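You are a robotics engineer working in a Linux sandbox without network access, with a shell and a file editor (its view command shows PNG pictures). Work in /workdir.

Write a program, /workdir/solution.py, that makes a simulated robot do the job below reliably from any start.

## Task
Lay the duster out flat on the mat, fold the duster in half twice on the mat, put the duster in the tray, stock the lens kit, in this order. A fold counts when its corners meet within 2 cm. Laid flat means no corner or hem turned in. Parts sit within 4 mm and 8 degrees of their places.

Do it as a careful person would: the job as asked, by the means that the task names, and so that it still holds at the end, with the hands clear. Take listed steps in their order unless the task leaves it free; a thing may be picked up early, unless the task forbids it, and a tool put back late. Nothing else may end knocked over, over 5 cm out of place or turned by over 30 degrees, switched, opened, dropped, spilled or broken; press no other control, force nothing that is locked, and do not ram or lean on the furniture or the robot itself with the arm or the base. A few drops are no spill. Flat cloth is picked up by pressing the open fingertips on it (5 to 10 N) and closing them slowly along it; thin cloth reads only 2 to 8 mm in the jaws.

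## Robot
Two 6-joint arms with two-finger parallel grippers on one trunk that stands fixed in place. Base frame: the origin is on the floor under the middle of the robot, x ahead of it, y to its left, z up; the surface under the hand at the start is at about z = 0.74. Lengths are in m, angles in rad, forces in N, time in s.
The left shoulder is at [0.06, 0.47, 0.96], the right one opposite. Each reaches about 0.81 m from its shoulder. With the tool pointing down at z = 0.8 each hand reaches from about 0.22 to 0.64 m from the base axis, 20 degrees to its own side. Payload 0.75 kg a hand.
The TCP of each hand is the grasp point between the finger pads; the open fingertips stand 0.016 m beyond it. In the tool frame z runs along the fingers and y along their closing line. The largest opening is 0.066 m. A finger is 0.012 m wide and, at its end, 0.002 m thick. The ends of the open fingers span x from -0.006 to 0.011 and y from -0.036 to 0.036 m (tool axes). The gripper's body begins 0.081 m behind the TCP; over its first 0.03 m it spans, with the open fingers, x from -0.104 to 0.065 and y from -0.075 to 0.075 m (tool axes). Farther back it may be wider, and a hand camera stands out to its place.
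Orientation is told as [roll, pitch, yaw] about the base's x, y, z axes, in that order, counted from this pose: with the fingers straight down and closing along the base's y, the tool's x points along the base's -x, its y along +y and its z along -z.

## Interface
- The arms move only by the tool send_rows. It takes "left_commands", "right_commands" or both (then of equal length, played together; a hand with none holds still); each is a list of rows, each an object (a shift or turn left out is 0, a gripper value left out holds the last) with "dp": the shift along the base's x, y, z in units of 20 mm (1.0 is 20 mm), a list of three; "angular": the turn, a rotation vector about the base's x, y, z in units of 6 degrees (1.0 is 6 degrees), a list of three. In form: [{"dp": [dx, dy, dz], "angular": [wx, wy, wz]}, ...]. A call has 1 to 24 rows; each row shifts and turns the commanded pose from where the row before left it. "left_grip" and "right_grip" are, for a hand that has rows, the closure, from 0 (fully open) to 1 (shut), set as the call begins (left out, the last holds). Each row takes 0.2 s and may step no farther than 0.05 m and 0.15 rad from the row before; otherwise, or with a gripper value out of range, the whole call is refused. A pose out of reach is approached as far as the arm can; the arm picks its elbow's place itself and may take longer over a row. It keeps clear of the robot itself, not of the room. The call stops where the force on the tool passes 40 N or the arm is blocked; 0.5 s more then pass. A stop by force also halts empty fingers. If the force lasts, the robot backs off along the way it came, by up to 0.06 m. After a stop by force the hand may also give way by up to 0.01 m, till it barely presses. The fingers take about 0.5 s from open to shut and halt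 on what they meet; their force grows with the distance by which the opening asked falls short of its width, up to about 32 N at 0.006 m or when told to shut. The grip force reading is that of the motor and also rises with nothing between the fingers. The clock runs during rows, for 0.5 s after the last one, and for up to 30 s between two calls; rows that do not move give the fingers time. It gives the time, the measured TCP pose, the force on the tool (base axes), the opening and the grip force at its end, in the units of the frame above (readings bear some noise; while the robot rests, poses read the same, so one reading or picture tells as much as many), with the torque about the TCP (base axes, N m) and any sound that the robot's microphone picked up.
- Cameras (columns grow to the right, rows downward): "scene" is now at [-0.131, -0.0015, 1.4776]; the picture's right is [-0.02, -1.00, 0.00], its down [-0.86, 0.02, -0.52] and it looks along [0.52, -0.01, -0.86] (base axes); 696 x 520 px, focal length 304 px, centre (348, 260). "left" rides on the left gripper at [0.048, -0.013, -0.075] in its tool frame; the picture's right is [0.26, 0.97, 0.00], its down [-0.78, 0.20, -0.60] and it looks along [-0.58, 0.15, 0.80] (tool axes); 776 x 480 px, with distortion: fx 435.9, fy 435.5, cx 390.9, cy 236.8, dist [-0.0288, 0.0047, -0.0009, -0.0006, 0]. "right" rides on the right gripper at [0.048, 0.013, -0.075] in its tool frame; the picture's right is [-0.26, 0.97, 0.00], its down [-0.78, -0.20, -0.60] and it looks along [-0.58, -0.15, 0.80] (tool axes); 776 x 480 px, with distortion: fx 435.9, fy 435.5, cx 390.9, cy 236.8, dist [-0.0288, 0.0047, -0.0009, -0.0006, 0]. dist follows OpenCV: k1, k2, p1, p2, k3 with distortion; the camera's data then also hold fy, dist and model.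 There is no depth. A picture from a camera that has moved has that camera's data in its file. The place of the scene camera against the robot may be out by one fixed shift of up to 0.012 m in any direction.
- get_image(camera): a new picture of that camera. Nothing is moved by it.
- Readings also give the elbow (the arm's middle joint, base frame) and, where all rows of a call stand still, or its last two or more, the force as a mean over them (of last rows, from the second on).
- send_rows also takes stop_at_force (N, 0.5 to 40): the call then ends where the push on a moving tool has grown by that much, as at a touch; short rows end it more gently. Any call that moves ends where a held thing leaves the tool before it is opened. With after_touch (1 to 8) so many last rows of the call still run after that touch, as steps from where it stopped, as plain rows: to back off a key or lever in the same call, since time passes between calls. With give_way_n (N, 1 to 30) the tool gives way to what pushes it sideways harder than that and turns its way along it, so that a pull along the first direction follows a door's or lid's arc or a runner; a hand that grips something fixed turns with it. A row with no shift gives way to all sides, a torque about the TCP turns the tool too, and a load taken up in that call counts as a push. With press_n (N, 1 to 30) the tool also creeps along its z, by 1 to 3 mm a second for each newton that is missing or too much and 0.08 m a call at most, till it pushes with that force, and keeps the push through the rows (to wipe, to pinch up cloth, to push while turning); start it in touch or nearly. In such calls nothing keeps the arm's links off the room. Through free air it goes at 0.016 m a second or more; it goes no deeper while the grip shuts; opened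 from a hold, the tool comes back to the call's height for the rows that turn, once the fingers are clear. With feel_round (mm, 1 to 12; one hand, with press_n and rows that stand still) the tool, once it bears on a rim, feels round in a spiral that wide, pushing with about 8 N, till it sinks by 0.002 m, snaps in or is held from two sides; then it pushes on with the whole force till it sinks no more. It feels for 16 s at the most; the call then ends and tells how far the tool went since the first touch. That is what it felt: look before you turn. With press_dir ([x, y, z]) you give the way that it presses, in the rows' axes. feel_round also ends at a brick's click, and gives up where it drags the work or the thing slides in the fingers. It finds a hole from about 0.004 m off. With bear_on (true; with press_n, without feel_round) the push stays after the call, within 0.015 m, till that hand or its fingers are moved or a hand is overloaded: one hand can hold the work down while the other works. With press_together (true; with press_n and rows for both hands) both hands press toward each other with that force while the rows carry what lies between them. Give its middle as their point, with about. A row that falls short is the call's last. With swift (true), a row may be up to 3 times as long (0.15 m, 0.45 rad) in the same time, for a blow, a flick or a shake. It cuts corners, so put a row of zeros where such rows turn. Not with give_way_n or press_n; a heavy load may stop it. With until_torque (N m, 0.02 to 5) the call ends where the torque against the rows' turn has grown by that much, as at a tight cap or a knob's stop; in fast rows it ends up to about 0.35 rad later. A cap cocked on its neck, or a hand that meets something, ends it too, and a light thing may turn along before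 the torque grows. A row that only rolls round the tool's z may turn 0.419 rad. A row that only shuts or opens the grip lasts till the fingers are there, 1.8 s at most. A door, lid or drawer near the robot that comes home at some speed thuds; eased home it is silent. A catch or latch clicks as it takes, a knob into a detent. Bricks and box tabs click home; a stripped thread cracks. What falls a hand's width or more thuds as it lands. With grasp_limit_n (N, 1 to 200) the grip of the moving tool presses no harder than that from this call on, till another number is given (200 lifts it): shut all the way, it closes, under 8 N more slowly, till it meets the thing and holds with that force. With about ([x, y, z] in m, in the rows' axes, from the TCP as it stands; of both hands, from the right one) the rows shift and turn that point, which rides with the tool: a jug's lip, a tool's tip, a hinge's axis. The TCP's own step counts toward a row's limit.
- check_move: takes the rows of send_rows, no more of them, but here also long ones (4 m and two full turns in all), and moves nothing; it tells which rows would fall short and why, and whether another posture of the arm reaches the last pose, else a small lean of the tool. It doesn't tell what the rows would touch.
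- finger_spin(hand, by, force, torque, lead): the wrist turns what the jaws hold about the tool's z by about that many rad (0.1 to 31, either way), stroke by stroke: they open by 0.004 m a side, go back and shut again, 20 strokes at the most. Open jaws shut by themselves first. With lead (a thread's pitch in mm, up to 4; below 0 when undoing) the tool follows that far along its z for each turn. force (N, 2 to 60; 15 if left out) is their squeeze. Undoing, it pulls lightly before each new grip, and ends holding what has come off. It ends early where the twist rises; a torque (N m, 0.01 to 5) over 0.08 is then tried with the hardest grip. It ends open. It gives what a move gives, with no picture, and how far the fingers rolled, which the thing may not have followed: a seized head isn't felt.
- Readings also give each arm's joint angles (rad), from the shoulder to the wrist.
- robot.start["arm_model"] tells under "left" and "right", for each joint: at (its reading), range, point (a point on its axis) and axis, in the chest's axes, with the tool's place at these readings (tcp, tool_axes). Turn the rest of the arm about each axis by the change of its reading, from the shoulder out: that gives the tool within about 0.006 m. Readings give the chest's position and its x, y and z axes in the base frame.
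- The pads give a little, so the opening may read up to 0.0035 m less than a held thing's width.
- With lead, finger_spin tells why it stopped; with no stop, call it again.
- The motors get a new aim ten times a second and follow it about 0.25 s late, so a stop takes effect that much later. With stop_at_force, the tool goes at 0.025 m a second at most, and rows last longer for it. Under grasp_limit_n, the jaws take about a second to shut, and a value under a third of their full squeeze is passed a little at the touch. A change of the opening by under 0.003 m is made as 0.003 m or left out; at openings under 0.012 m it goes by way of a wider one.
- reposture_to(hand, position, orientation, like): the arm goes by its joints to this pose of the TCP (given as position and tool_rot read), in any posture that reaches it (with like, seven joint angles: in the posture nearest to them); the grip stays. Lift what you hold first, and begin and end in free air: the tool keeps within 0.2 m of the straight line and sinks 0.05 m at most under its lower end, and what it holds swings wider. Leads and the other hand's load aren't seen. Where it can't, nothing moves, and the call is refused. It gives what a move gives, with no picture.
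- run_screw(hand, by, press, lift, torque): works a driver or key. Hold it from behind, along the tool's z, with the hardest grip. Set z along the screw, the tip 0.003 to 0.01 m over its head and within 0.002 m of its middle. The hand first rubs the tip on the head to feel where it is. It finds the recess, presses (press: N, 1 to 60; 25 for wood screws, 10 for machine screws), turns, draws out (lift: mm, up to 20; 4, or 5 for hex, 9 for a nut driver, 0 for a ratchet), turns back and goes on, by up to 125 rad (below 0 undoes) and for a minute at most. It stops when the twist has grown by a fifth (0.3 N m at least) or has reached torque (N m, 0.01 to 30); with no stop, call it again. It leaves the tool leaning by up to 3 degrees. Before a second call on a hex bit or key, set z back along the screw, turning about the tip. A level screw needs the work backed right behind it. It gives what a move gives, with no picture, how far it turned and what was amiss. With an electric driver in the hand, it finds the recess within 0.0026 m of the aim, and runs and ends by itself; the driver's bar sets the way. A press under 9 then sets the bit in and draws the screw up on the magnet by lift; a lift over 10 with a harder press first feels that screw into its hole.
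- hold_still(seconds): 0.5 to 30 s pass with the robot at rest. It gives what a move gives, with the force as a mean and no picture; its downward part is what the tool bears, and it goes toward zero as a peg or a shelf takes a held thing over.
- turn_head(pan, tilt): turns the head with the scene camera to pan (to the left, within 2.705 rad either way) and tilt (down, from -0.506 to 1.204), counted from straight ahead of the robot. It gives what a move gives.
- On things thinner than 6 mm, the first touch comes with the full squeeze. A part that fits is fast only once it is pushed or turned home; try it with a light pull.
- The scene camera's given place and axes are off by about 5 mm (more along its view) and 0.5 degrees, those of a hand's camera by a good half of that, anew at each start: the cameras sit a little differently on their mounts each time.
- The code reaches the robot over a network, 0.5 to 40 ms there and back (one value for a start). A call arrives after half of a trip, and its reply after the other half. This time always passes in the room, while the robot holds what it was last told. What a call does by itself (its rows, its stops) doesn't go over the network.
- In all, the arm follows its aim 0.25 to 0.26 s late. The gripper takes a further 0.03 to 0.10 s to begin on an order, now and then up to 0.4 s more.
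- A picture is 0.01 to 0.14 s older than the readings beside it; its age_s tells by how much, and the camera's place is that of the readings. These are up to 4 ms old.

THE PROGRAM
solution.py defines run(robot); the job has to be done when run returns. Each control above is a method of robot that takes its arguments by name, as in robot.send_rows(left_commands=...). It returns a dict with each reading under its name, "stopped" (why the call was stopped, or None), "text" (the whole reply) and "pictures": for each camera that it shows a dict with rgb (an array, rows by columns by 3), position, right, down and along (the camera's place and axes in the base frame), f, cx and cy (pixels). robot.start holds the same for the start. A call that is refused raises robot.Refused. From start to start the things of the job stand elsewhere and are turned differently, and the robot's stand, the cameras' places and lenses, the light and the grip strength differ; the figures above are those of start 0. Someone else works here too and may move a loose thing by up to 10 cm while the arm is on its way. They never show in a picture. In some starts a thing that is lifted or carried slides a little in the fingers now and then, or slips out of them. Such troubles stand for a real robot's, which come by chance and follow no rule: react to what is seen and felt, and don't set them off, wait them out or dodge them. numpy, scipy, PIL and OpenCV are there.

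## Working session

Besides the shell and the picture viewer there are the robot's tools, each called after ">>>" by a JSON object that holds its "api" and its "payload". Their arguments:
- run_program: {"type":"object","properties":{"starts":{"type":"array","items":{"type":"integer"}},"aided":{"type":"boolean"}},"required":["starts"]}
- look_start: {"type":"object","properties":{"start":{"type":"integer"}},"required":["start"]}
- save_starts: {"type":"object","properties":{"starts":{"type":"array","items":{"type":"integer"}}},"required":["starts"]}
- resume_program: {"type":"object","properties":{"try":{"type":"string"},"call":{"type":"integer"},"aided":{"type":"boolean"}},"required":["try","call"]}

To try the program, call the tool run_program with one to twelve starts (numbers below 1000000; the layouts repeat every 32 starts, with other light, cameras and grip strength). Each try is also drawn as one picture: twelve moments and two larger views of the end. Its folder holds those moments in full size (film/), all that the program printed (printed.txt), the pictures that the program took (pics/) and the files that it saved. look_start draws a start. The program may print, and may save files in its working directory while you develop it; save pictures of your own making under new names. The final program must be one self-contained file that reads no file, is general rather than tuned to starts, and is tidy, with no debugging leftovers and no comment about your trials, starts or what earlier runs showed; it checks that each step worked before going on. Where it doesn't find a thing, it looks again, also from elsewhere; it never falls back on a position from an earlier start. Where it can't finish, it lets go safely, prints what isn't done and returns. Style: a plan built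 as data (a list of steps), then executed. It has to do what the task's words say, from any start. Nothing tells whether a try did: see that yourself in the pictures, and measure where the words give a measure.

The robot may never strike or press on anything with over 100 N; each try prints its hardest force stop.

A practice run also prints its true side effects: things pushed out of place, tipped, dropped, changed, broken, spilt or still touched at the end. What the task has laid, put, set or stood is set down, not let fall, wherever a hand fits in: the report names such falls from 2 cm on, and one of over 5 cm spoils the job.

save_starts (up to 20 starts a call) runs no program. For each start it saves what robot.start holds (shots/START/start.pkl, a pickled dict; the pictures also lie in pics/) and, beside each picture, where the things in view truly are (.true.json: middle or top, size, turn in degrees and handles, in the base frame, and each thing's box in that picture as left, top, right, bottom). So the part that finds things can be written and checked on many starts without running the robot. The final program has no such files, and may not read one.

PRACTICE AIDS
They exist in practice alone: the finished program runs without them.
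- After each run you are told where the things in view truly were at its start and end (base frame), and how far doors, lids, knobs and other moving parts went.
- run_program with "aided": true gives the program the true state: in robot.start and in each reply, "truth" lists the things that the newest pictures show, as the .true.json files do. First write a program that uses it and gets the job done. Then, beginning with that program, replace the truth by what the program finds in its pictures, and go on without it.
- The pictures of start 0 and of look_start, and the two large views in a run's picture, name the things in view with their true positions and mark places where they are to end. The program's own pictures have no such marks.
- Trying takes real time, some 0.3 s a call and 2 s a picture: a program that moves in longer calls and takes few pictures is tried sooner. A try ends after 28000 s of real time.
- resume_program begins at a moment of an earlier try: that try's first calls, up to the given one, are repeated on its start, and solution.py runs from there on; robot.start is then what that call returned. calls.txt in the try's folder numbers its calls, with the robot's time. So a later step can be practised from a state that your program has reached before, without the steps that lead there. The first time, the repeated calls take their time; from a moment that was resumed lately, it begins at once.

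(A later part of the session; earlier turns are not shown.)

```bash
cd /workdir; cat src/30_arms.py src/40_pinch.py
```

```text
# ---------------------------------------------------------------- the robot

class Rig:
    """Moves the arms and takes pictures, correcting both by what calibrate found."""

    def __init__(self, robot):
        self.robot, self.state = robot, robot.start
        self.errors = {camera: np.zeros(9) for camera in ("scene", *HANDS)}
        self.random = np.random.default_rng(0)
        self.backdrop = None
        self.trail = dict.fromkeys(HANDS, 1)  # 1 where held cloth leaves the jaws towards the heading yaw, else -1

    def reading(self, hand):
        axes = Rotation.from_euler("xyz", self.state[hand + "_tool_rot"]).as_matrix() @ FINGERS_DOWN
        return np.array(self.state[hand + "_position"]), axes

    def corrected(self, hand, p, axes, sign=1):
        twist = sign * posture(hand, p, axes)[1] @ self.errors[hand][:6]
        return p + twist[3:], turn(twist[:3]) @ axes

    def tool(self, hand):
        return self.corrected(hand, *self.reading(hand))

    def tips(self, hand):
        p, axes = self.tool(hand)
        return p + FINGERTIP * axes[:, 2]

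    def pose(self, hand):
        p, axes = self.tool(hand)
        lean = np.degrees(np.arccos(np.clip(-axes[2, 2], -1, 1))) * towards(heading(axes[:, 2]))
        yaw, ahead = heading((leaning(*lean).T @ axes)[:, 1]) - 90, bearing(hand, p)
        return np.r_[p, ahead + wrap(yaw - ahead), lean]

    def width(self, hand):
        return self.state[hand + "_width"]

    def force(self, hand):
        return np.array(self.state[hand + "_contact_force"])

    def shot(self, camera):
        """An uncorrected view, and a function that corrects it for given errors."""
        view = View.of(self.robot.get_image(camera=camera)["pictures"][camera])
        if camera == "scene":
            return view, lambda errors: view.moved(errors[:6], view.position)
        p, axes = self.reading(camera)
        twists = posture(camera, p, axes)[1]
        return view, lambda errors: view.moved(
            twists @ errors[:6] + np.r_[0, 0, 0, axes @ errors[6:]], p)

    def look(self, camera):
        return self.shot(camera)[1](self.errors[camera])

    def send(self, rows, grip=None, **options):
        """Play rows of (shift, turn) for each hand; grip gives openings. True if all were played."""
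        for hand, opening in (grip or {}).items():
            options[hand + "_grip"] = 1 - opening / FULL_OPENING
        for first in range(0, max(map(len, rows.values())), 24):
            commands = {hand + "_commands": [{"dp": list(shift / 0.02), "angular": list(np.degrees(spin) / 6)}
                                             for shift, spin in steps[first:first + 24]]
                        for hand, steps in rows.items()}
            self.state = self.robot.send_rows(**commands, **options)
            show(self, rows)  #D
            if self.state["stopped"] or "short by" in self.state["text"]:
                return False
        return True

    def shift(self, shifts, step=0.02, rows=1, **options):
        rows = max(rows, *(int(np.ceil(norm(shift) / step)) for shift in shifts.values()))
        return self.send({hand: [(np.asarray(shift, float) / rows, np.zeros(3))] * rows
                          for hand, shift in shifts.items()}, **options)

    def stay(self, hands, rows=1, **options):
        return self.shift({hand: np.zeros(3) for hand in hands}, rows=rows, **options)

    def rows_through(self, paths):
        rows = {}
        for hand, poses in paths.items():
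            stations = [self.reading(hand)] + [self.corrected(hand, pose[:3], tool_axes(*pose[3:]), -1) for pose in poses]
            rows[hand] = [(b[0] - a[0], turn_between(a[1], b[1])) for a, b in zip(stations, stations[1:])]
        split = {hand: [] for hand in rows}
        for together in zip(*rows.values()):
            parts = 1 + int(max(max(norm(shift) / 0.049, norm(spin) / 0.145) for shift, spin in together))
            for hand, (shift, spin) in zip(rows, together):
                split[hand] += [(shift / parts, spin / parts)] * parts
        return split

    def move(self, paths, step=0.04, **options):
        """Take each hand through its poses (one, or as many as the other's), leaning it where reach needs that."""
        paths = {hand: np.vstack([self.pose(hand), path]) for hand, path in paths.items()}
        for hand, path in paths.items():
            ahead = bearing(hand, path.T)
            path[:, 3] = ahead + wrap(path[:, 3] - ahead)
        dense = {hand: [] for hand in paths}
        for leg in range(1, max(map(len, paths.values()))):
            count = 1 + int(max(max(norm(change[:3]) / step, norm(change[3:]) / 6)
                                for change in (path[leg] - path[leg - 1] for path in paths.values())))
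            for hand, path in paths.items():
                dense[hand] += [within_reach(hand, pose) for pose in np.linspace(*path[leg - 1:leg + 1], count + 1)[1:]]
        for _ in range(5):
            if self.send(self.rows_through(dense), **options):
                return True
            done = np.argmin(sum(norm((np.array(poses) - self.pose(hand)) * POSE_SCALE, axis=1)
                                 for hand, poses in dense.items()))
            dense = {hand: poses[done + 2:] for hand, poses in dense.items()}
            if "left the tool" not in (self.state["stopped"] or "left the tool") or not any(dense.values()):
                break
        return False

    def settle(self, poses, within=0.0015, **options):
        """Repeat a short move till the soft joints have really got there, or what lies below holds the hand up."""
        poses = {hand: np.array(within_reach(hand, pose)) for hand, pose in poses.items()}
        for attempt in range(4):
            for hand, pose in poses.items():
                if attempt and self.force(hand)[2] > 12:
                    pose[2] = max(pose[2], self.pose(hand)[2])
            misses = [self.pose(hand) - pose for hand, pose in poses.items()]
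            if all(norm(miss[:3]) < within and norm(miss[3:]) < 500 * within for miss in misses):
                break
            self.move(poses, step=0.02, **options)

    def miss(self, hand, pose):
        """The turn and the shift that would take a hand to a pose."""
        p, axes = self.tool(hand)
        return np.r_[turn_between(axes, tool_axes(*pose[3:])), pose[:3] - p]

    def swoop(self, fixes, drop, deeper=0.0, **options):
        """Back off with every joint and come straight down again, moved by a fix, so that the joints stick as before."""
        rows = {}
        for hand, fix in fixes.items():
            twists = posture(hand, *self.reading(hand))[1]
            rates = np.linalg.solve(twists, np.r_[0, 0, 0, UP])
            way = np.where(np.abs(rates) > 0.5, np.sign(rates), [-1, 1, 1, 1, 1, 1])
            up = np.r_[0, 0, 0, UP] * drop
            aside = twists @ (way * np.radians([1.2, 0.8, 0.8, 3, 3, 3]))
            aside[5] = 0.006
            steps = [up, aside] + [(fix - aside) / 2] * 2 + [-up / 3] * round(3 + 3 * deeper / drop)
            rows[hand] = [(step[3:], step[:3]) for step in steps]
        return self.send(rows, **options)

    def rise(self, hands, z):
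        self.shift({hand: UP * max(0.0, z - self.pose(hand)[2]) for hand in hands}, step=0.03)

    def park(self, hands=HANDS):
        away = [hand for hand in hands if norm(self.pose(hand)[:3] - PARKED[hand][:3]) > 0.04]
        if away:
            self.move({hand: [np.r_[self.pose(hand)[:2], max(self.pose(hand)[2], 0.93), self.pose(hand)[3:]],
                              PARKED[hand]] for hand in away})

    def calibrate(self, shots, mat):
        """Refine the errors of joints and cameras, and the mat's place, by views of the mat's border."""
        joints = np.r_[np.radians([0.5, 0.5, 0.5, 2, 2, 3]), [0.0005] * 3]
        spread = np.r_[np.radians([0.5] * 3), [0.01] * 6, joints, joints]
        cameras = ("scene", *HANDS)
        known = np.array([self.errors[camera] for camera in cameras])
        seen = [(cameras.index(camera), correct, mat_border(view.rgb)) for camera, view, correct in shots]

        def misfit(x):
            errors = known + (x[2:] * spread).reshape(3, 9)
            return np.concatenate([off_border(correct(errors[i]), pixels, mat + x[:2] / 100) * 0.2
                                   for i, correct, pixels in seen if len(pixels) > 20] + [x[2:] * 0.5])

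        x = least_squares(misfit, np.zeros(29), loss="soft_l1", f_scale=0.5).x
        self.errors = dict(zip(cameras, known + (x[2:] * spread).reshape(3, 9)))
        log("calibrated", mat + x[:2] / 100, [(c, np.degrees(e[:6]).round(2).tolist(), (e[6:] * 1000).round(1).tolist()) if c != "scene" else (np.degrees(e[:3]).round(2).tolist(), (e[3:6] * 1000).round(1).tolist()) for c, e in self.errors.items()], "rms px", np.sqrt(np.mean(misfit(x)[:-27] ** 2)) * 5, [len(s[2]) for s in seen])  #D
        return mat + x[:2] / 100


SURVEY = [
    {"left": (-0.08, 0.17, 0.97, -55, 0, 0), "right": (-0.17, -0.24, 0.97, 50, 6, 8)},
    {"left": (0.02, 0.20, 0.88, -115, 0, 0), "right": (-0.13, -0.20, 0.88, 5, 20, 2)},
    {"left": (0.0, 0.07, 0.88, 15, 10, 3), "right": (-0.15, -0.22, 0.88, 95, 0, 15)},
]


def survey(rig):
    """Find the mat, and calibrate the arms and cameras on it. Returns its centre."""
    rig.move({hand: PARKED[hand] for hand in HANDS}, grip=dict.fromkeys(HANDS, FULL_OPENING))
    for pan, tilt in [(0.22, 0.9), (0.0, 1.0), (0.45, 0.9)]:
        rig.state = rig.robot.turn_head(pan=pan, tilt=tilt)
        shots = [("scene", *rig.shot("scene"))]
        table = shots[0][1].from_above([0.5, 0.2], 0.45, 0.002)
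        places = table.places(pixels_of(mat_mask(table.rgb)))
        if len(places) and np.all(np.abs(np.ptp(places, axis=0) - 2 * MAT_HALF) < 0.06):
            break
    else:
        raise Failed("the mat was not found")
    mat, rig.backdrop = (places.min(0) + places.max(0)) / 2, shots[0][1].rgb
    fingers = {hand: [] for hand in HANDS}
    for poses in SURVEY:
        rig.move({hand: np.add(pose, [*mat, 0, 0, 0, 0]) for hand, pose in poses.items()})
        rig.stay(HANDS)
        for hand in HANDS:
            shots.append((hand, *rig.shot(hand)))
            fingers[hand].append(shots[-1][1].in_frame(*rig.reading(hand)))
    for hand in HANDS:
        rig.errors[hand][6:] = camera_offset(fingers[hand])
    log("OFFSETS", [rig.errors[hand][6:] * 1000 for hand in HANDS])  #D
    return rig.calibrate(shots, mat)


# ---------------------------------------------------------------- taking hold of cloth

PRESS = {"press_n": 7, "press_dir": [0, 0, -1]}
FIRM_PRESS = {**PRESS, "press_n": 14, "bear_on": True}
PINCH_OPENING = 0.05


def wrist_for(hand, point, pleat, leeway, least_tilt=0, margin=0.015):
    """(cost, yaw, tilt) of the best way to pinch up a pleat of that heading at a point, or None."""
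    ahead = bearing(hand, point)
    options = []
    for off in range(-leeway, leeway + 1, 5 if leeway < 30 else 10):
        for yaw in (ahead + wrap(pleat + off - ahead), ahead + wrap(pleat + off + 180 - ahead)):
            if abs(yaw - ahead) > 115:
                continue
            for tilt in range(least_tilt, 42, 3):
                if all(reachable(hand, tips_at(point + side * margin * towards(ahead), z, yaw, tilt))
                       for side, z in [(1, TABLE), (-1, TABLE), (0, TABLE + 0.06)]):
                    options.append((abs(off) + 0.3 * tilt + 0.1 * abs(yaw - ahead), yaw, tilt))
                    break
    return min(options, default=None)


def roll_of(rig, hand):
    return np.degrees(np.arcsin(rig.tool(hand)[1][2, 1]))


def lopsided(rig, hand):
    """Where the table bears on the open fingers: 1 at one fingertip, -1 at the other, 0 at both alike."""
    force = rig.force(hand)
    torque = rig.state[hand + "_wrist_torque"] - np.cross(lowest_edge(rig.tool(hand)[1]), force)
    return torque[:2] @ towards(rig.pose(hand)[3]) / (max(force[2], 8) * rig.width(hand) / 2)


def press_level(rig, hands):
    """Press the open fingertips on the table, and roll each hand till both of them bear."""
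    rig.stay(hands, rows=5, **FIRM_PRESS)
    still, steps, before = np.zeros(3), dict.fromkeys(hands, np.radians(1.1)), dict.fromkeys(hands, 0)
    for _ in range(8):
        sides = {hand: lopsided(rig, hand) for hand in hands}
        log("level", [(hand[0], round(roll_of(rig, hand), 2), round(sides[hand], 2), rig.force(hand)[2], (rig.tips(hand) * 1000).round(1).tolist()) for hand in hands])  #D
        uneven = [hand for hand in hands if abs(sides[hand]) > 0.45]
        if not uneven:
            break
        rows = {}
        for hand in uneven:
            steps[hand] *= 0.6 if sides[hand] * before[hand] < 0 else 1
            before[hand] = np.clip(sides[hand], -1, 1)
            rows[hand] = [(still, at(towards(rig.pose(hand)[3]), 0) * steps[hand] * before[hand]), (still, still)]
        rig.send(rows, **FIRM_PRESS)


@dataclass
class Hold:
    """Where to pinch: at a tip of the cloth, in a pleat of that heading.

    With an offset the outer fingertip stands that far from the tip; without, the jaws close across the tip.
    """
    tip: Tip
    pleat: float
    offset: np.ndarray = None

    @classmethod
    def across(cls, tip):
        return cls(tip, heading(tip.outward))

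    def wrist(self, hand):
        if self.offset is None:
            return wrist_for(hand, self.tip.point - 0.02 * self.tip.outward, self.pleat, 50)
        return wrist_for(hand, self.tip.point + self.offset - 0.01 * self.tip.outward, self.pleat, 20, 15)


def viewpoint(point, z, yaw, tilt, aside=0.0):
    """A pose from which the hand's camera sees a point between the open fingers."""
    pose = tips_at(point, z, yaw, tilt)
    pose[:3] = at(point, z) - tool_axes(*pose[3:]) @ [-0.028, aside, 0.095]
    return pose


def height_of(views, point):
    """The height of the cloth's border, which the first view shows over a point of the table."""
    masks = [duster_mask(view.rgb) for view in views]
    pixel = views[0].project(at(point, TABLE))
    steps = np.linspace(-0.012, 0.012, 25)
    square = np.array([(x, y, 0) for x in steps for y in steps])

    def mismatch(z):
        points = views[0].on_plane(pixel, z) + square
        one, other = (sample(mask, view.project(points)) for mask, view in zip(masks, views))
        return np.mean(one != other) + 0.3 * (z - TABLE)

    return min(TABLE + np.arange(0, 0.05, 0.002), key=mismatch)


def pinch_spot(views, hold, yaw, opening):
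    """Where to close the jaws, from two close views of the tip; None if it is not there."""
    def cloth_at(z, around, radius):
        chart = views[0].from_above(around, 0.08, 0.0005, z)
        mask = opened(duster_mask(chart.rgb), 5)
        places = chart.places(pixels_of(mask))
        return chart, mask, places[norm(places - around, axis=1) < radius]

    _, _, cloth = cloth_at(TABLE, hold.tip.point, 0.035 if hold.offset is not None else 0.05)
    if len(cloth) < 50:
        save("p", views[0].rgb, text="none")  #D
        return None
    seen = cloth[np.argmax(cloth @ hold.tip.outward)]
    z = height_of(views, seen)
    end = views[0].on_plane(views[0].project(at(seen, TABLE)), z)[:2]
    chart, mask, cloth = cloth_at(z, end, 0.025)
    across, steps = towards(yaw + 90), np.arange(-0.05, 0.0501, 0.001)
    if hold.offset is not None:
        spot = end + hold.offset - across * np.sign(across @ hold.tip.outward) * opening / 2
    else:
        inward = unit(cloth.mean(0) - end)
        for depth in np.arange(0.014, 0.029, 0.002):
            covered = steps[sample(mask, chart.pixels(end + depth * inward + steps[:, None] * across))]
            if len(covered) > 1000 * opening + 3:
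                break
        if len(covered) == 0:
            return None
        slack = max(0, (np.ptp(covered) - opening) / 2 - 0.003)
        middle = (covered[0] + covered[-1]) / 2
        spot = end + depth * inward + across * (middle - np.clip(middle, -slack, slack))
    save("p", chart.rgb, chart.pixels(np.array([hold.tip.point, end, spot + across * opening / 2, spot - across * opening / 2])), f"z{(z - TABLE) * 1000:.0f} {off_corner(at(end, z))}")  #D
    return spot


def holding(rig, hand):
    return 0.0002 < rig.width(hand) < 0.025 and rig.state[hand + "_grip_force"] > 1.5


def touch_down(rig, spots, wrists, opening, within, aim=None):
    """Press the fingertips on the spots, after rehearsing the way in the air; land again where they miss.

    within gives each hand's leeway along its heading and along its jaws.  After each landing, aim may tell a better spot.
    """
    hover = 0.016
    poses = {hand: tips_at(spot, TABLE + hover, *wrists[hand]) for hand, spot in spots.items()}
    rig.move({hand: [pose + np.r_[height * UP, 0, 0, 0] for height in (0.03, 0.004)] for hand, pose in poses.items()},
             step=0.03, grip=dict.fromkeys(spots, opening))
    for _ in range(2):
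        rig.swoop({hand: rig.miss(hand, pose) for hand, pose in poses.items()}, 0.015)
    fixes, drop, deeper = {hand: rig.miss(hand, pose) * 0.7 for hand, pose in poses.items()}, 0.015, hover
    for attempt in range(8):
        rig.swoop(fixes, drop, deeper)
        rig.stay(fixes, rows=4, **PRESS)
        if aim:
            poses = {hand: tips_at(aim(hand), TABLE + hover, *wrists[hand]) for hand in fixes}
        misses = {hand: rig.miss(hand, poses[hand]) * [1, 1, 1, 1, 1, 0] for hand in fixes}
        log("TOUCH", *[(h, (m[3:5] * 1000).round(1).tolist(), np.degrees(m[:3]).round(1).tolist(), rig.force(h)) for h, m in misses.items()])  #D
        fixes = {hand: miss * (0.8 if attempt else 1) for hand, miss in misses.items() if np.any(
            np.abs(miss[3:5] @ towards(wrists[hand][0] + np.array([0, 90]))) > np.multiply(within[hand], 1 + 0.1 * attempt))}
        drop, deeper = 0.021, 0.0
        if not fixes:
            break


def shut_on(rig, hands):
    """Close the pressed fingertips along the cloth. Returns the hands that missed, lifted clear."""
    for hand in hands: hp(rig, hand)  #D
    for _ in range(2):
        if rig.stay(hands, grip=dict.fromkeys(hands, 0), grasp_limit_n=30, **PRESS) and all(
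                rig.width(hand) < 0.01 for hand in hands):
            break
    for hand in hands: log("CLOSED", _calls[0], hand, rig.width(hand), rig.state[hand + "_grip_force"])  #D
    rig.shift(dict.fromkeys(hands, 0.014 * UP), step=0.002, grip=dict.fromkeys(hands, 0), grasp_limit_n=200)
    for hand in hands: hp(rig, hand); log("SHUT", _calls[0], hand, rig.width(hand), rig.state[hand + "_grip_force"], rig.tips(hand), rig.force(hand)[2], own())  #D
    missed = [hand for hand in hands if not holding(rig, hand)]
    if missed:
        rig.shift(dict.fromkeys(missed, 0.03 * UP))
    return missed


def close_on(rig, spots, wrists, opening, lift=0.055):
    """Press the fingertips on the spots, close them along the cloth and lift. Returns the hands that missed."""
    poses = {hand: tips_at(spot, TABLE + 0.009, *wrists[hand]) for hand, spot in spots.items()}
    rig.move({hand: [pose + np.r_[height * UP, 0, 0, 0] for height in (0.04, 0.012)] for hand, pose in poses.items()},
             step=0.02, grip=dict.fromkeys(spots, opening))
    rig.settle(poses, 0.002)
    press_level(rig, spots)
    for _ in range(3):
        if rig.stay(spots, grip=dict.fromkeys(spots, 0), grasp_limit_n=30, **PRESS) and all(
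                rig.width(hand) < 0.006 for hand in spots):
            break
    rig.shift({hand: lift * UP for hand in spots}, grip=dict.fromkeys(spots, 0), grasp_limit_n=200)
    for hand in spots: log("PINCH", hand, opening, wrists[hand], rig.width(hand), off_corner(rig.tips(hand)))  #D
    return [hand for hand in spots if not holding(rig, hand)]


def pinch(rig, holds):
    """Pinch up the cloth at each given hand's hold. True if every hand has it."""
    wrists = {hand: hold.wrist(hand)[1:] for hand, hold in holds.items()}
    waiting, opening = list(holds), PINCH_OPENING
    for hand, hold in holds.items():
        rig.trail[hand] = -np.sign(hold.tip.outward @ towards(wrists[hand][0]))
    rig.rise(waiting, 0.86)
    for attempt in range(3):
        views = {hand: [] for hand in waiting}
        for aside in (0.03, 0.0):
            poses = {hand: viewpoint(holds[hand].tip.point, TABLE, *wrists[hand], aside * SIDE_OF[hand])
                     for hand in waiting}
            if aside and not attempt:
                poses = {hand: [np.r_[pose[:2], 0.88, pose[3:]], pose] for hand, pose in poses.items()}
            rig.move(poses, grip=dict.fromkeys(waiting, FULL_OPENING))
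            for hand in waiting:
                views[hand].insert(0, rig.look(hand))
        spots = {hand: pinch_spot(views[hand], holds[hand], wrists[hand][0], opening) for hand in waiting}
        if any(spot is None for spot in spots.values()):
            return False
        waiting = close_on(rig, spots, wrists, opening)
        if not waiting:
            return True
        opening = min(FULL_OPENING, opening + 0.008)
    return False


def let_go(rig, hands, opening=0.03):
    rig.stay(hands, grip=dict.fromkeys(hands, opening))
    rig.rise(hands, 0.86)


def set_down(rig, hands):
    rig.move({hand: rig.pose(hand) - np.r_[max(0, rig.tips(hand)[2] - TABLE - 0.02) * UP, 0, 0, 0] for hand in hands})
    let_go(rig, hands)


def span(rig):
    return norm(rig.tips("left") - rig.tips("right"))


def stretch(rig, most):
    """Part the hands till the cloth is taut, or to the given width."""
    apart = unit(rig.tips("left") - rig.tips("right"))
    for _ in range(4):
        before = span(rig)
        if before > most - 0.004 or not all(holding(rig, hand) for hand in HANDS):
            break
        way = apart * (most + 0.006 - before) / 2
        rig.shift({"left": way, "right": -way}, step=0.004, stop_at_force=5)
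        log("stretch", before, span(rig))  #D
        if span(rig) < before + 0.004:
            break


def stroke_wrist(hand, start, end):
    farthest = max(start, end, key=lambda p: norm(p - SHOULDER[hand][:2]))
    return wrist_for(hand, farthest, bearing(hand, farthest), 0, 2, margin=0.002)


def share_in_reach(hand, start, shift):
    """How much of a stroke along the table a hand can make."""
    return next((share for share in np.arange(1, 0, -0.025) if stroke_wrist(hand, start, start + share * shift)), 0)


def drag(rig, strokes, wrists=None, opening=0):
    """Press the fingertips of each hand on the cloth at a start and slide it along the table to an end."""
    wrists = wrists or {hand: stroke_wrist(hand, *stroke)[1:] for hand, stroke in strokes.items()}
    rig.move({hand: [tips_at(start, TABLE + height, *wrists[hand]) for height in (0.05, 0.018)]
              for hand, (start, _) in strokes.items()}, grip=dict.fromkeys(strokes, opening))
    rig.settle({hand: tips_at(start, TABLE + 0.01, *wrists[hand]) for hand, (start, _) in strokes.items()}, 0.004)
    rig.stay(strokes, rows=6, **PRESS)
    begun = {hand: rig.tips(hand)[:2] for hand in strokes}
    ordered = dict(begun)
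    pieces = 1 + int(max(norm(end - start) for start, end in strokes.values()) / 0.03)
    for piece in range(1, pieces + 4):
        ways = {hand: begun[hand] + (end - start) * min(1, piece / pieces) - rig.tips(hand)[:2]
                for hand, (start, end) in strokes.items()}
        if piece > pieces and max(ways[hand] @ unit(end - start) for hand, (start, end) in strokes.items()) < 0.002:
            break
        rig.shift({hand: at(way, 0) for hand, way in ways.items()}, step=0.007, **PRESS)
        ordered = {hand: ordered[hand] + ways[hand] for hand in strokes}
    log("SLID", [((end - start) * 1000, (rig.tips(hand)[:2] - begun[hand]) * 1000, (ordered[hand] - begun[hand]) * 1000) for hand, (start, end) in strokes.items()])  #D
    still = np.zeros(3)
    rig.send({hand: [(at(rig.tips(hand)[:2] - ordered[hand], 0) / 3, still)] * 3 + [(0.016 * UP, still)] * 3
              for hand in strokes})
    log("LIFTED", [(rig.tips(hand) - at(begun[hand], TABLE)) * 1000 for hand in strokes])  #D
```

```bash
cd /workdir; cat src/05_dev.py src/10_geometry.py src/20_pictures.py
```

```text
import time, pickle, traceback
import numpy as np, cv2
_T0=time.time(); _log=open('log.txt','w'); _N=[0]; TRUTH={}; _calls=[0]; MAXCALLS=[150]
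def _f(x):
    if isinstance(x,np.ndarray): return np.round(x,3).tolist()
    if isinstance(x,(float,np.floating)): return round(float(x),4)
    if isinstance(x,(list,tuple)): return [_f(y) for y in x]
    if isinstance(x,dict): return {k:_f(y) for k,y in x.items()}
    return x
def log(*a): print(*[_f(x) for x in a],file=_log,flush=True)
def show(rig,hands):
    L=rig.state
    log('  >',_calls[0],L['time'],*[f"{h[0]} {_f(rig.pose(h)[:3])} {rig.pose(h)[3:].round().astype(int).tolist()} F{L[h+'_contact_force']} w{L[h+'_width']}/{L[h+'_grip_force']}" for h in hands],(L['stopped'] or '')[:100],'SHORT '+L['text'][L['text'].find('short by')-90:][:160].replace('\n',' ') if 'short by' in L['text'] else '')
def save(name,rgb,marks=(),text='',scale=1):
    im=cv2.resize(np.ascontiguousarray(rgb),None,fx=scale,fy=scale,interpolation=cv2.INTER_CUBIC)
    for i,m in enumerate(marks):
        if np.abs(m).max()<1e4: cv2.drawMarker(im,tuple(int(round((v+0.5)*scale)) for v in m),[(255,0,255),(0,255,0),(255,0,0),(0,255,255)][i%4],0,9,1)
    if im.shape[:2]==(480,776): im=np.ascontiguousarray(im[::-1,::-1])
    cv2.putText(im,text,(2,im.shape[0]-6),0,0.5,(255,255,255))
    _N[0]+=1; cv2.imwrite(f'{name}_{_N[0]:03d}.png',im[...,::-1]); log('  pic',f'{name}_{_N[0]:03d}',text,'rt',round(time.time()-_T0))
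def dump(name,obj): pickle.dump(obj,open(f'{name}_{_N[0]:03d}_{_calls[0]}.pkl','wb'))
class Spy:
    def __init__(s,r): s._r=r; s.start=r.start; s.Refused=r.Refused; s._t(r.start)
    def _t(s,o):
        for t in o.get('truth') or []: TRUTH[t['name']+('2' if t['name']=='tray' and 'top' in t else '')]=t
    def __getattr__(s,k):
        def f(**kw):
            _calls[0]+=1; assert _calls[0]<MAXCALLS[0],'too many calls'; o=getattr(s._r,k)(**kw); s._t(o); return o
        return f
def dev(fn):
    def run(robot):
        try: fn(Spy(robot))
        except Exception: log(traceback.format_exc()); print('EXC')
    return run
def own(): return np.array(TRUTH['duster']['own_corners']) if 'duster' in TRUTH else np.zeros((0,3))
def off_corner(p):
    c=own()
    if not len(c): return None
    d=np.linalg.norm(c[:,:len(p)]-p,axis=1); return (int(d.argmin()),round(d.min()*1000))
def hp(rig,h,text=''):
    v=rig.look(h); p,a=rig.tool(h); w=rig.width(h)/2; im=v.rgb.copy()
    for c in own(): cv2.drawMarker(im,tuple(int(x) for x in np.clip(v.project(c),-999,999)),(255,0,0),0,9,1)
    save('h',np.ascontiguousarray(im[::-1,::-1][130:480,160:620]),text=f"{h[0]} {text} w{rig.width(h)*1000:.1f} {off_corner(rig.tips(h))}")
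def vp(view,chart,text,marks=()):
    im=chart.rgb.copy(); t=TRUTH.get('duster')
    for i,c in enumerate(own()): cv2.circle(im,tuple(int(round(x)) for x in chart.pixels(view.on_plane(view.project(c)))),2,(255,0,0),-1)
    log('TOP',text,t and (t['own_corners'],t['lies_open'],t['top_z']))
    save('v',im,[chart.pixels(m) for m in marks],f"{text} {t and t['lies_open']}")
def _dots(v,pts,im,col):
    for q in v.project(np.array(pts)): cv2.circle(im,tuple(np.clip(q,-999,1999).round().astype(int).tolist()),1,col,-1)
def kp(v,p,foot,axis,text):
    im=(255*(v.rgb/255.)**0.7).astype(np.uint8); front,side,d,h=[a[0] for a in facing(v,foot[None],axis[None])]
    z,r,sl,_=p.slices(0.004).T; g=np.arccos(np.clip((r+sl*(h-z))/d,-1,1))
    pts=[foot+zz*axis+rr*(np.cos(a)*front+np.sin(a)*side) for sg in (1,-1) for zz,rr,a in zip(z,r,sg*g)]
    pts+=[foot+zz*axis+rr*(np.cos(a)*front+np.sin(a)*side) for zz,rr in [(0,p.radius)]+[(b[0],b[2]) for b in p.bands] for a in np.linspace(-1.1,1.1,7)]
    _dots(v,pts,im,(0,255,0)); save('k',im,text=text); log('KP',p.name,text)
def kr(v,rack,text):
    im=v.rgb.copy(); _dots(v,placed(rack_edges(0),rack)[0],im,(255,0,255)); save('k',im,text=text); log('KR',rack,text)
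def true_gap(p):
    if p.name not in TRUTH or 'tray' not in TRUTH: return None
    tr=TRUTH['tray']; yaw=tr['yaw']+90; r0=np.r_[np.array(tr['centre'][:2])+0.108*towards(yaw),RACK_TOP,yaw]; t=TRUTH[p.name]
    return ((hole_of(p,r0)-np.r_[t['centre'][:2],t['foot_top_z'][0]])*1000).round(),t['tilt']
def sv(rig,t=''): save('s',rig.look('scene').rgb[120:400,200:580],scale=1.5,text=t)
def spread_of():
    c=own()
    if not len(c): return None
    return (np.linalg.norm(c[:,None,:2]-c[:,:2],axis=2).max()*1000).round(), ((c-[*c[0,:2],TABLE])*1000).round().astype(int).tolist()
def gaps():
    c=own()
    if not len(c): return None
    d=np.linalg.norm(c[:,None,:2]-c[:,:2],axis=2); return (np.sort(d,axis=1)[:,1:].max(0)*1000).round().tolist(), TRUTH['duster']['lies_open'], TRUTH['duster']['top_z']
def sv2(rig,t=''): save('s',rig.look('scene').rgb[0:360,170:530],text=t)
def closeups(rig,mat):
    sh=sheet_seen(rig,mat,'pre'); c=sh.corners[0]; out=[]
    for yaw,tilt in [(-90,35),(-135,35)]:
        if wrist_for('left',c,yaw,0,tilt) is None and yaw==-135: tilt=15
        v=look_closely(rig,{'left':c},{'left':(yaw,tilt)})['left']; out.append((v.rgb,v.position,v.axes,v.lens,v.distortion))
        im=v.rgb.copy(); _dots(v,own(),im,(255,0,0)); save('c',im,text=f'{yaw} {gaps()}')
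    dump('close',(out,own(),sh.corners))
"""Spread the duster, fold it twice, lay it in the tray and stock the lens kit.

Lengths are in metres, angles in degrees, places in the base frame.  A hand's
pose is (x, y, z, yaw, lean_x, lean_y): the jaws close at right angles to the
heading yaw, and the fingers lean from straight down towards (lean_x, lean_y).
"""
from dataclasses import dataclass
from functools import partial
from itertools import permutations

import cv2
import numpy as np
from numpy.linalg import norm
from scipy.ndimage import gaussian_filter1d, minimum_filter1d
from scipy.optimize import least_squares
from scipy.spatial.transform import Rotation

HANDS = ("left", "right")
SIDE_OF = {"left": 1, "right": -1}
SHOULDER = {"left": np.array([0.06, 0.47, 0.96]), "right": np.array([0.06, -0.47, 0.96])}
UPPER_ARM, FOREARM, WRIST_TO_TCP = 0.3059, 0.3, 0.2
FINGERTIP, FULL_OPENING = 0.016, 0.066
PARKED = {"left": (0.25, 0.45, 1.05, -10, 10, 0), "right": (0.25, -0.33, 1.05, 30, 9, 5)}
POSE_SCALE = np.array([1, 1, 1, 0.002, 0.002, 0.002])
UP = np.array([0.0, 0.0, 1.0])
FINGERS_DOWN = np.diag([-1.0, 1.0, -1.0])

TABLE = 0.741
MAT_HALF = np.array([0.19, 0.20])
SIDE = 0.316


class Failed(Exception):
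    """A step could not be done."""


# ---------------------------------------------------------------- geometry

def unit(v):
    return np.asarray(v, float) / norm(v)


def heading(v):
    return np.degrees(np.arctan2(v[1], v[0]))


def towards(angle):
    return np.array([np.cos(np.radians(angle)), np.sin(np.radians(angle))])


def wrap(angle):
    return (angle + 180) % 360 - 180


def at(p, z):
    return np.array([p[0], p[1], z], float)


def bearing(hand, p):
    return heading((p[0] - SHOULDER[hand][0], p[1] - SHOULDER[hand][1]))


def turn(rotvec):
    return Rotation.from_rotvec(rotvec).as_matrix()


def turn_between(a, b):
    return Rotation.from_matrix(b @ a.T).as_rotvec()


def leaning(lean_x, lean_y):
    return turn(np.radians([lean_y, -lean_x, 0]))


def tool_axes(yaw, lean_x, lean_y):
    return leaning(lean_x, lean_y) @ turn(UP * np.radians(yaw)) @ FINGERS_DOWN


def lowest_edge(axes):
    """Where the fingertips first meet the table, from the TCP."""
    return axes @ [np.interp(-axes[2, 0], [-0.15, 0.15], [-0.003, 0.0075]), 0, FINGERTIP]


def tips_at(p, z, yaw, tilt=0, lean=None):
    """The pose with the fingertips over p at height z, tilted towards the heading lean (or yaw)."""
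    wrist = np.r_[yaw, tilt * towards(yaw if lean is None else lean)]
    return np.r_[at(p, z) - lowest_edge(tool_axes(*wrist)), wrist]


def posture(hand, p, axes):
    """Joint angles (rad) for a pose, and the tool's twist per radian of each joint."""
    shoulder, along = SHOULDER[hand], axes[:, 2]
    wrist = p - WRIST_TO_TCP * along
    span = wrist - shoulder
    length = np.clip(norm(span), 0.05, UPPER_ARM + FOREARM - 1e-4)
    outward = unit(at(span, 0))
    sideways = np.cross(UP, outward)
    lean = np.arctan2(span @ outward, span[2]) - np.arccos(
        (UPPER_ARM ** 2 + length ** 2 - FOREARM ** 2) / (2 * UPPER_ARM * length))
    bend = np.arccos((length ** 2 - UPPER_ARM ** 2 - FOREARM ** 2) / (2 * UPPER_ARM * FOREARM))
    elbow = shoulder + UPPER_ARM * (outward * np.sin(lean) + UP * np.cos(lean))
    forearm = outward * np.sin(lean + bend) + UP * np.cos(lean + bend)
    hinge = unit(np.cross(forearm, along) + 1e-9)
    angles = np.array([
        np.arctan2(span[1], span[0]), lean, bend,
        np.arctan2(sideways @ along, np.cross(sideways, forearm) @ along),
        np.arccos(np.clip(forearm @ along, -1, 1)),
        np.arctan2(np.cross(hinge, axes[:, 1]) @ along, hinge @ axes[:, 1])])
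    about = np.array([UP, sideways, sideways, forearm, hinge, along])
    levers = p - np.array([shoulder, shoulder, elbow, wrist, wrist, wrist])
    return angles, np.c_[about, np.cross(about, levers)].T


def reachable(hand, pose, least_bend=0.4):
    """Whether a pose keeps clear of joint limits, full stretch and a straight wrist."""
    angles, _ = posture(hand, np.asarray(pose[:3], float), tool_axes(*pose[3:]))
    roll = 2.7 if pose[2] > 0.9 else 1.5
    return bool(np.all(angles > [-1.7, -1.5, least_bend, -roll, 0.22, -2.85])
                and np.all(angles < [1.7, 1.37, 2.45, roll, 2.05, 2.85]))


def leant(pose, lean):
    """The pose with that much more lean, turned about the fingertips."""
    wrist = pose[3:] + np.r_[0, lean]
    return np.r_[pose[:3] + FINGERTIP * (tool_axes(*pose[3:]) - tool_axes(*wrist))[:, 2], wrist]


def within_reach(hand, pose):
    """The pose with the least added lean at which it is reachable; high up, with room to spare."""
    outward = towards(bearing(hand, pose))
    for least_bend in (np.interp(pose[2], [0.83, 0.95], [0.4, 0.75]), 0.55, 0.4, 0.25):
        for extra in sorted(range(-40, 82, 2), key=abs):
            if reachable(hand, leant(pose, extra * outward), least_bend):
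                return leant(pose, extra * outward)
    return pose


# ---------------------------------------------------------------- pictures

@dataclass
class View:
    """A picture with its camera; the columns of axes are right, down and along."""
    rgb: np.ndarray
    position: np.ndarray
    axes: np.ndarray
    lens: np.ndarray
    distortion: np.ndarray

    @classmethod
    def of(cls, picture):
        lens = [[picture["f"], 0, picture["cx"] - 0.5],
                [0, picture.get("fy", picture["f"]), picture["cy"] - 0.5], [0, 0, 1]]
        return cls(np.ascontiguousarray(picture["rgb"]), np.array(picture["position"], float),
                   np.column_stack([picture["right"], picture["down"], picture["along"]]),
                   np.array(lens, float), np.array(picture.get("dist", np.zeros(5)), float))

    def moved(self, twist, pivot):
        rotation = turn(twist[:3])
        return View(self.rgb, pivot + twist[3:] + rotation @ (self.position - pivot),
                    rotation @ self.axes, self.lens, self.distortion)

    def in_frame(self, origin, axes):
        return View(self.rgb, (self.position - origin) @ axes, axes.T @ self.axes, self.lens, self.distortion)

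    def project(self, points):
        local = (np.asarray(points, float) - self.position) @ self.axes
        depth = np.maximum(local[..., 2], 1e-4)
        x, y = local[..., 0] / depth, local[..., 1] / depth
        k1, k2, p1, p2, k3 = self.distortion
        r2 = np.minimum(x * x + y * y, 3)
        gain = 1 + r2 * (k1 + r2 * (k2 + r2 * k3))
        x, y = (x * gain + 2 * p1 * x * y + p2 * (r2 + 2 * x * x),
                y * gain + 2 * p2 * x * y + p1 * (r2 + 2 * y * y))
        return np.stack([x, y], -1) * self.lens.diagonal()[:2] + self.lens[:2, 2]

    def rays(self, pixels):
        pixels = np.asarray(pixels, float)
        flat = cv2.undistortPoints(pixels.reshape(-1, 1, 2), self.lens, self.distortion)
        return flat.reshape(pixels.shape) @ self.axes[:, :2].T + self.axes[:, 2]

    def on_plane(self, pixels, z=TABLE):
        rays = self.rays(pixels)
        return self.position + rays * (z - self.position[2]) / rays[..., 2:]

    def from_above(self, centre, half, cell, z=TABLE):
        """The plane at height z round centre, as a map with +x up and +y to the left."""
        steps = half - (np.arange(round(2 * half / cell)) + 0.5) * cell
        grid = np.stack(np.broadcast_arrays(centre[0] + steps[:, None], centre[1] + steps, z), -1)
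        pixels = np.clip(self.project(grid), -1e4, 1e4).astype(np.float32)
        return Map(cv2.remap(self.rgb, pixels[..., 0], pixels[..., 1], cv2.INTER_CUBIC),
                   np.asarray(centre[:2]) + half - cell / 2, cell)


@dataclass
class Map:
    rgb: np.ndarray
    origin: np.ndarray
    cell: float

    def places(self, pixels):
        return self.origin - np.asarray(pixels)[..., ::-1] * self.cell

    def pixels(self, places):
        return ((self.origin - np.asarray(places)[..., :2]) / self.cell)[..., ::-1]


def channels(rgb):
    return cv2.split(cv2.GaussianBlur(rgb, (0, 0), 0.8).astype(np.float32) + 1)


def grown(mask, size):
    return cv2.dilate(mask.astype(np.uint8), np.ones((size, size))) > 0


def opened(mask, size):
    return cv2.morphologyEx(mask.astype(np.uint8), cv2.MORPH_OPEN, np.ones((size, size))) > 0


def largest(mask):
    count, labels, stats, _ = cv2.connectedComponentsWithStats(mask.astype(np.uint8))
    return labels == 1 + np.argmax(stats[1:, 4]) if count > 1 else mask


def pixels_of(mask):
    return np.argwhere(mask)[:, ::-1].astype(float)


def sample(mask, pixels):
    """The mask's values at these pixels; False outside the picture."""
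    columns, rows = np.moveaxis(np.clip(np.round(pixels), -1, mask.shape[::-1]).astype(int) + 1, -1, 0)
    return np.pad(mask, 1)[rows, columns]


def duster_mask(rgb):
    r, g, b = channels(rgb)
    return (r - b > 0.30 * r) & (r > g) & (g > 0.62 * r) & (g - b > 0.2 * r) & (r > 50)


def yellower_than_walls(rgb):
    """The duster against the room, whose walls take on the camera's colour cast."""
    r, g, b = channels(rgb)
    yellow = (g - b) / (g + b + 20)
    warm = (r > 0.98 * g) & (g > 0.62 * r)
    return warm & (yellow > np.percentile(yellow[warm & (g > 45)], 35) + 0.12)


@dataclass
class Tip:
    """A convex corner of the cloth's outline."""
    point: np.ndarray
    outward: np.ndarray
    angle: float


def outline_of(chart, mask, spacing=0.002):
    """The mask's outer border as evenly spaced places."""
    contours, _ = cv2.findContours(mask.astype(np.uint8), cv2.RETR_EXTERNAL, cv2.CHAIN_APPROX_NONE)
    border = chart.places(max(contours, key=len)[:, 0])
    border = gaussian_filter1d(border, 1.5, axis=0, mode="wrap")
    border = np.vstack([border, border[:1]])
    along = np.r_[0, np.cumsum(norm(np.diff(border, axis=0), axis=1))]
    even = np.arange(0, along[-1], spacing)
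    return np.column_stack([np.interp(even, along, coordinate) for coordinate in border.T])


def tips_of(outline, arm=13, bluntest=140):
    """The corners of an outline, each measured between the points arm steps before and after it."""
    before, after = np.roll(outline, arm, 0) - outline, np.roll(outline, -arm, 0) - outline
    sense = np.sign(cv2.contourArea(outline.astype(np.float32), oriented=True))
    angles = sense * (heading(before.T) - heading(after.T)) % 360
    sharpest = minimum_filter1d(angles, arm + 1, mode="wrap")
    return [Tip(outline[i], -unit(unit(before[i]) + unit(after[i])), angles[i])
            for i in np.flatnonzero((angles == sharpest) & (angles < bluntest))]


def mat_mask(rgb):
    r, g, b = channels(rgb)
    return largest(opened((b > 1.08 * g) & (b > 1.3 * r) & (b > 50), 3))


def mat_border(rgb):
    """Pixels where the mat meets the bare table."""
    r, g, b = channels(rgb)
    mat = mat_mask(rgb)
    bare = opened((g > 1.03 * b) & (g > 0.97 * r) & (g > 60), 5)
    border = mat & grown(~mat, 3) & grown(bare, 9) & ~grown(duster_mask(rgb), 17)
    pixels = pixels_of(border)
    return pixels[::max(1, len(pixels) // 150)]


def off_border(view, pixels, mat):
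    """How far, in pixels, seen points are from the mat's outline."""
    points = view.on_plane(pixels)
    gap = np.max(np.abs(points[:, :2] - mat) - MAT_HALF, axis=1)
    sight = points - view.position
    return gap * view.lens[0, 0] * -sight[:, 2] / np.sum(sight ** 2, axis=1)
```

```bash
cd /workdir; cat src/85_tray.py src/90_plan.py; cat dev/w16.py; cat dev/l.sh; cat dev/f3.py
```

```text
# ---------------------------------------------------------------- putting the duster in the tray

BAY, BAY_HALF = np.array([-0.140, 0.0]), 0.103
INTO_BAY = [(-0.08, 0.04, 0.805, 95), (-0.04, -0.008, 0.80, 120), (0.02, -0.036, 0.79, 135), (0.061, -0.053, 0.757, 135)]


def rack_seen(rig, mat):
    for again in (False, True):
        rack = take_stock(rig, mat, [], again)[0]
        if rack is not None:
            return rack
    raise Failed("the tray was not found")


def put_in_tray(rig, mat):
    """Draw the folded duster over the tray's rim by the corner where its creases meet, which binds all layers."""
    rack = rack_seen(rig, mat)
    sheet = sheet_seen(rig, mat, "twice")
    inward = unit(sheet.corners[0] - sheet.corners[2])
    reach = wrist_for("right", sheet.corners[2] + 0.025 * inward, heading(inward), 0)
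    if reach is None:
        raise Failed("the duster is out of reach")
    wrists = {"right": reach[1:]}
    for depth in (0.016, 0.02, 0.024):
        corner = corner_in(look_closely(rig, {"right": sheet.corners[2]}, wrists)["right"], sheet.corners[2], -inward)
        touch_down(rig, {"right": corner + depth * inward}, wrists, 0.04, {"right": (0.004, 0.004)})
        if not shut_on(rig, RIGHT):
            break
    require_hold(rig, RIGHT)
    log("TAKEN", gaps())  #D
    start = rig.tips("right")[:2]
    poses = [tips_at(start - 0.007 * inward, 0.785, *reach[1:]), tips_at(start - [0.02, 0.05], 0.80, reach[1] + 20)]
    poses += [tips_at(placed(BAY + [[x, y]], rack)[0, 0], z, rack[3] + yaw) for x, y, z, yaw in INTO_BAY]
    rig.move({"right": poses}, step=0.015)
    rig.move({"right": poses[-1]})
    let_go(rig, RIGHT, 0.02)


def lies_in_tray(rig, mat):
    rack = rack_seen(rig, mat)
    middle = placed(BAY[None], rack)[0, 0, :2]
    outline = duster_outline(rig, middle, "in tray?")
    offsets = (outline - middle) @ np.c_[towards(rack[3]), towards(rack[3] + 90)]
    log("INTRAY", np.abs(offsets).max(0), area_of(outline), gaps())  #D
    return np.abs(offsets).max() < BAY_HALF + 0.02 and 0.018 < area_of(outline) < 0.031


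# ---------------------------------------------------------------- the job

@dataclass
class Step:
    """A step of the job; check tells whether it has worked, and begun is the step to go back to if it is spoilt."""
    name: str
    act: callable
    check: callable
    begun: int


def make_plan():
    plan = [Step("lay the duster out flat", spread, lies_flat, 0),
            Step("fold the duster once", fold_once, lies_doubled, 0),
            Step("fold the duster again", fold_twice, lies_quartered, 0),
            Step("put the duster in the tray", put_in_tray, lies_in_tray, 0)]
    for part in KIT:
        plan.append(Step(f"stock the {part.name}", partial(stock, part=part), partial(is_stocked, part=part), len(plan)))
    return plan


def succeeds(rig, action, mat):
    try:
        return action(rig, mat) not in (False,)
    except (Failed, rig.robot.Refused) as trouble:
        print(trouble)
        log("TROUBLE", _calls[0], str(trouble)[:300])  #D
        return False


def execute(rig, mat, plan):
    """Work through the plan; returns the steps that are not done."""
    index, setbacks = 0, 0
    while index < len(plan) and setbacks < 6:
        step = plan[index]
        log("STEP", step.name, rig.state["time"], _calls[0])  #D
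        if succeeds(rig, step.act, mat) and succeeds(rig, step.check, mat):
            log("DONE", step.name, rig.state["time"], _calls[0], gaps())  #D
            if index + 1 == STOP_AFTER: return []  #D
            if index + 1 == CYCLE: index = -1  #D
            index += 1
            continue
        log("FAILED", step.name, rig.state["time"], _calls[0], gaps())  #D
        setbacks += 1
        if setbacks > SETBACKS: return plan[index:]  #D
        if index > step.begun and (hands_holding(rig) or not succeeds(rig, plan[index - 1].check, mat)):
            index = step.begun
    return plan[index:]


def run(robot):
    rig = Rig(robot)
    mat = survey(rig)
    log("CAL", mat.tolist(), {k: v.round(5).tolist() for k, v in rig.errors.items()}); pickle.dump((mat, rig.errors), open("cal.pkl", "wb"))  #D
    for step in execute(rig, mat, make_plan()):
        print("not done:", step.name)
MAXCALLS[0]=220
def rel(c0): return ((own()-c0)[:,:2]*1000).round().astype(int).tolist()
def run(robot):
    rig,mat=resumed(robot); rig.look('scene'); c0=own(); log('R C0',c0)
    sheet = sheet_seen(rig, mat, "once")
    along = heading_across(sheet)
    outward = {hand: SIDE_OF[hand] * towards(along) for hand in HANDS}
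    right, deeper = wrist_at_right(sheet.corners[1:3].mean(0) + 0.005 * towards(along), along, 32)
    wrists = {"left": (along - 180, 30), "right": right}
    borders = side_spots(rig, sheet, wrists)
    rig.move({"right": tips_at(borders["right"] + 0.08 * outward["right"], 0.83, *right)})
    out=outward['left']
    b = bare_lower_hem(rig, borders["left"], out)
    _,ledge=hem_seen(rig,b,out)
    touch_down(rig, {'left': b-0.008*out}, wrists, FOLD_OPENING, {"left": (0.0018, 0.002)})
    rig.stay(['left'], grip={'left':0}, grasp_limit_n=30, **PRESS)
    hp(rig,'left','fin'); log('R fin',rig.width('left'),rel(c0))
    rig.shift({'left':0.004*UP})
    rig.stay(['left'], grip={'left':0.02}, grasp_limit_n=200)
    rig.shift({'left':0.03*UP})
    rig.move({"left": tips_at(b + 0.012 * out, TABLE + 0.04, heading(-out), 25)}, grip={"left": FULL_OPENING})
    save('c',rig.look('left').rgb,text='released'); rig.look('scene'); log('R released',rel(c0))
    shift_upper_layer(rig, b-(ledge+0.011)*out, out, ledge)
    rig.move({"left": tips_at(b + 0.012 * out, TABLE + 0.04, heading(-out), 25)}, grip={"left": FULL_OPENING})
    save('c',rig.look('left').rgb,text='pulled'); rig.look('scene'); log('R pulled',rel(c0))
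    view=rig.look('right'); 
    touch_down(rig, {'left': b-0.012*out,'right':borders['right']-(0.008+deeper)*outward['right']}, wrists, FOLD_OPENING, {"left": (0.003, 0.002),'right':(0.004,0.002)})
    shut_on(rig,HANDS); rig.look('scene'); log('R shut',rel(c0))
    require_hold(rig)
    end = np.array([mat[0] - 0.13, rig.tips("right")[1]])
    trail_down(rig, 90, span(rig)+0.002, end, towards(180), 0.2, {"left": (-180, -35), "right": (right[0] - along, 35)}, 8)
    sheet_seen(rig, mat, "end"); log("R end", own(), gaps()); closeups(rig, mat)
#!/bin/bash
cd /workdir; date; d=$(ls -d runs/*_start${2:-3} | tail -1); echo $d; grep -E "^(R |BARE|SLID|LIFTED|TOUCH|SHUT|HUNG|DOWN|Trace|.*Error|.*Failed|.*Refused)" $d/log.txt | cut -c1-260 | head -50; n=$(basename $d | cut -c1-3); python3 dev/m.py ${n}_${2:-3} 5 384 ${1:-c,h,s}
import sys,glob,re,ast,numpy as np
def lists(l):
    m=re.search(r'\[\[[-\d\., \[\]]+?\]\]',l)
    c=np.array(ast.literal_eval(m.group(0))) if m else None
    return c if c is not None and c.shape==(4,3) else None
def mm(v): return '('+','.join(str(int(round(x*1000))) for x in v)+')'
verbose=len(sys.argv)>2
for d in sorted(glob.glob(f'/workdir/runs/{sys.argv[1]}_start*')):
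    out=[d.split('start')[1]]; step=''; ids=None
    for l in open(d+'/log.txt'):
        w=l.split(); c=lists(l) if '[[' in l and l.startswith(('SLACK','R ','BARE','SHUT','HUNG','DOWN')) else None
        if l.startswith('STEP'): step=l
        if l.startswith('DONE lay'): out.append(f'\n flat@{re.findall(r" (\d+) ",l)[0]}')
        if l.startswith('SLACK'):
            o=np.argsort(c[:,0]); T=sorted(o[:2],key=lambda i:-c[i,1]); B=sorted(o[2:],key=lambda i:-c[i,1]); ids=[T[0],B[0],B[1],T[1]]  # Tfar Bfar Bnear Tnear
        if c is not None and ids: Tf,Bf,Bn,Tn=c[ids]
        if c is not None and ids and (l.startswith('R FOLD1') or l.startswith('R EVEN') or l.startswith('BARE')):
            tag='F1' if 'FOLD1' in l else f'e{w[2]}:{float(w[3])*1000:.0f}' if 'EVEN' in l else f'bare:{float(w[3])*1000:.0f}'
            t=mm((Tf-Bf)[:2])+mm((Tn-Bn)[:2]); out.append(tag+(t if t!=locals().get('last') else '')); last=t
        if 'again' in step and ids:
            if l.startswith('BARE'): c0=c[ids]
            if l.startswith('SHUT'): out.append(f'{w[2][0]}w{float(w[3])*1000:.1f}/{w[4]}'); shut=c[ids]-c0
            if l.startswith('HUNG') and verbose and c is not None: out.append('\n     shut '+' '.join(mm(v[:2]) for v in shut)+'  hung '+' '.join(mm(v-Bn) for v in (Tf,Bf,Tn)))
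            if l.startswith('DOWN') and verbose and c is not None: out.append('down '+' '.join(mm((v-Bn)[:2]) for v in (Tf,Bf,Tn)))
            if l.startswith('R end') or l.startswith('R TIDY'): out.append(f'\n     {w[1]} Tf'+mm(Tf-[*Bn[:2],0.741])+' Bf'+mm(Bf-[*Bn[:2],0.741])+' Tn'+mm((Tn-Bn)[:2])+' max %d'%(np.linalg.norm(c[:,None,:2]-c[:,:2],axis=2).max()*1000))
        if l.startswith('TROUBLE'): out.append('!'+' '.join(w[1:7]))
        if l.startswith('FAILED'): out.append('FAILED:'+w[4])
    print(*out)
```

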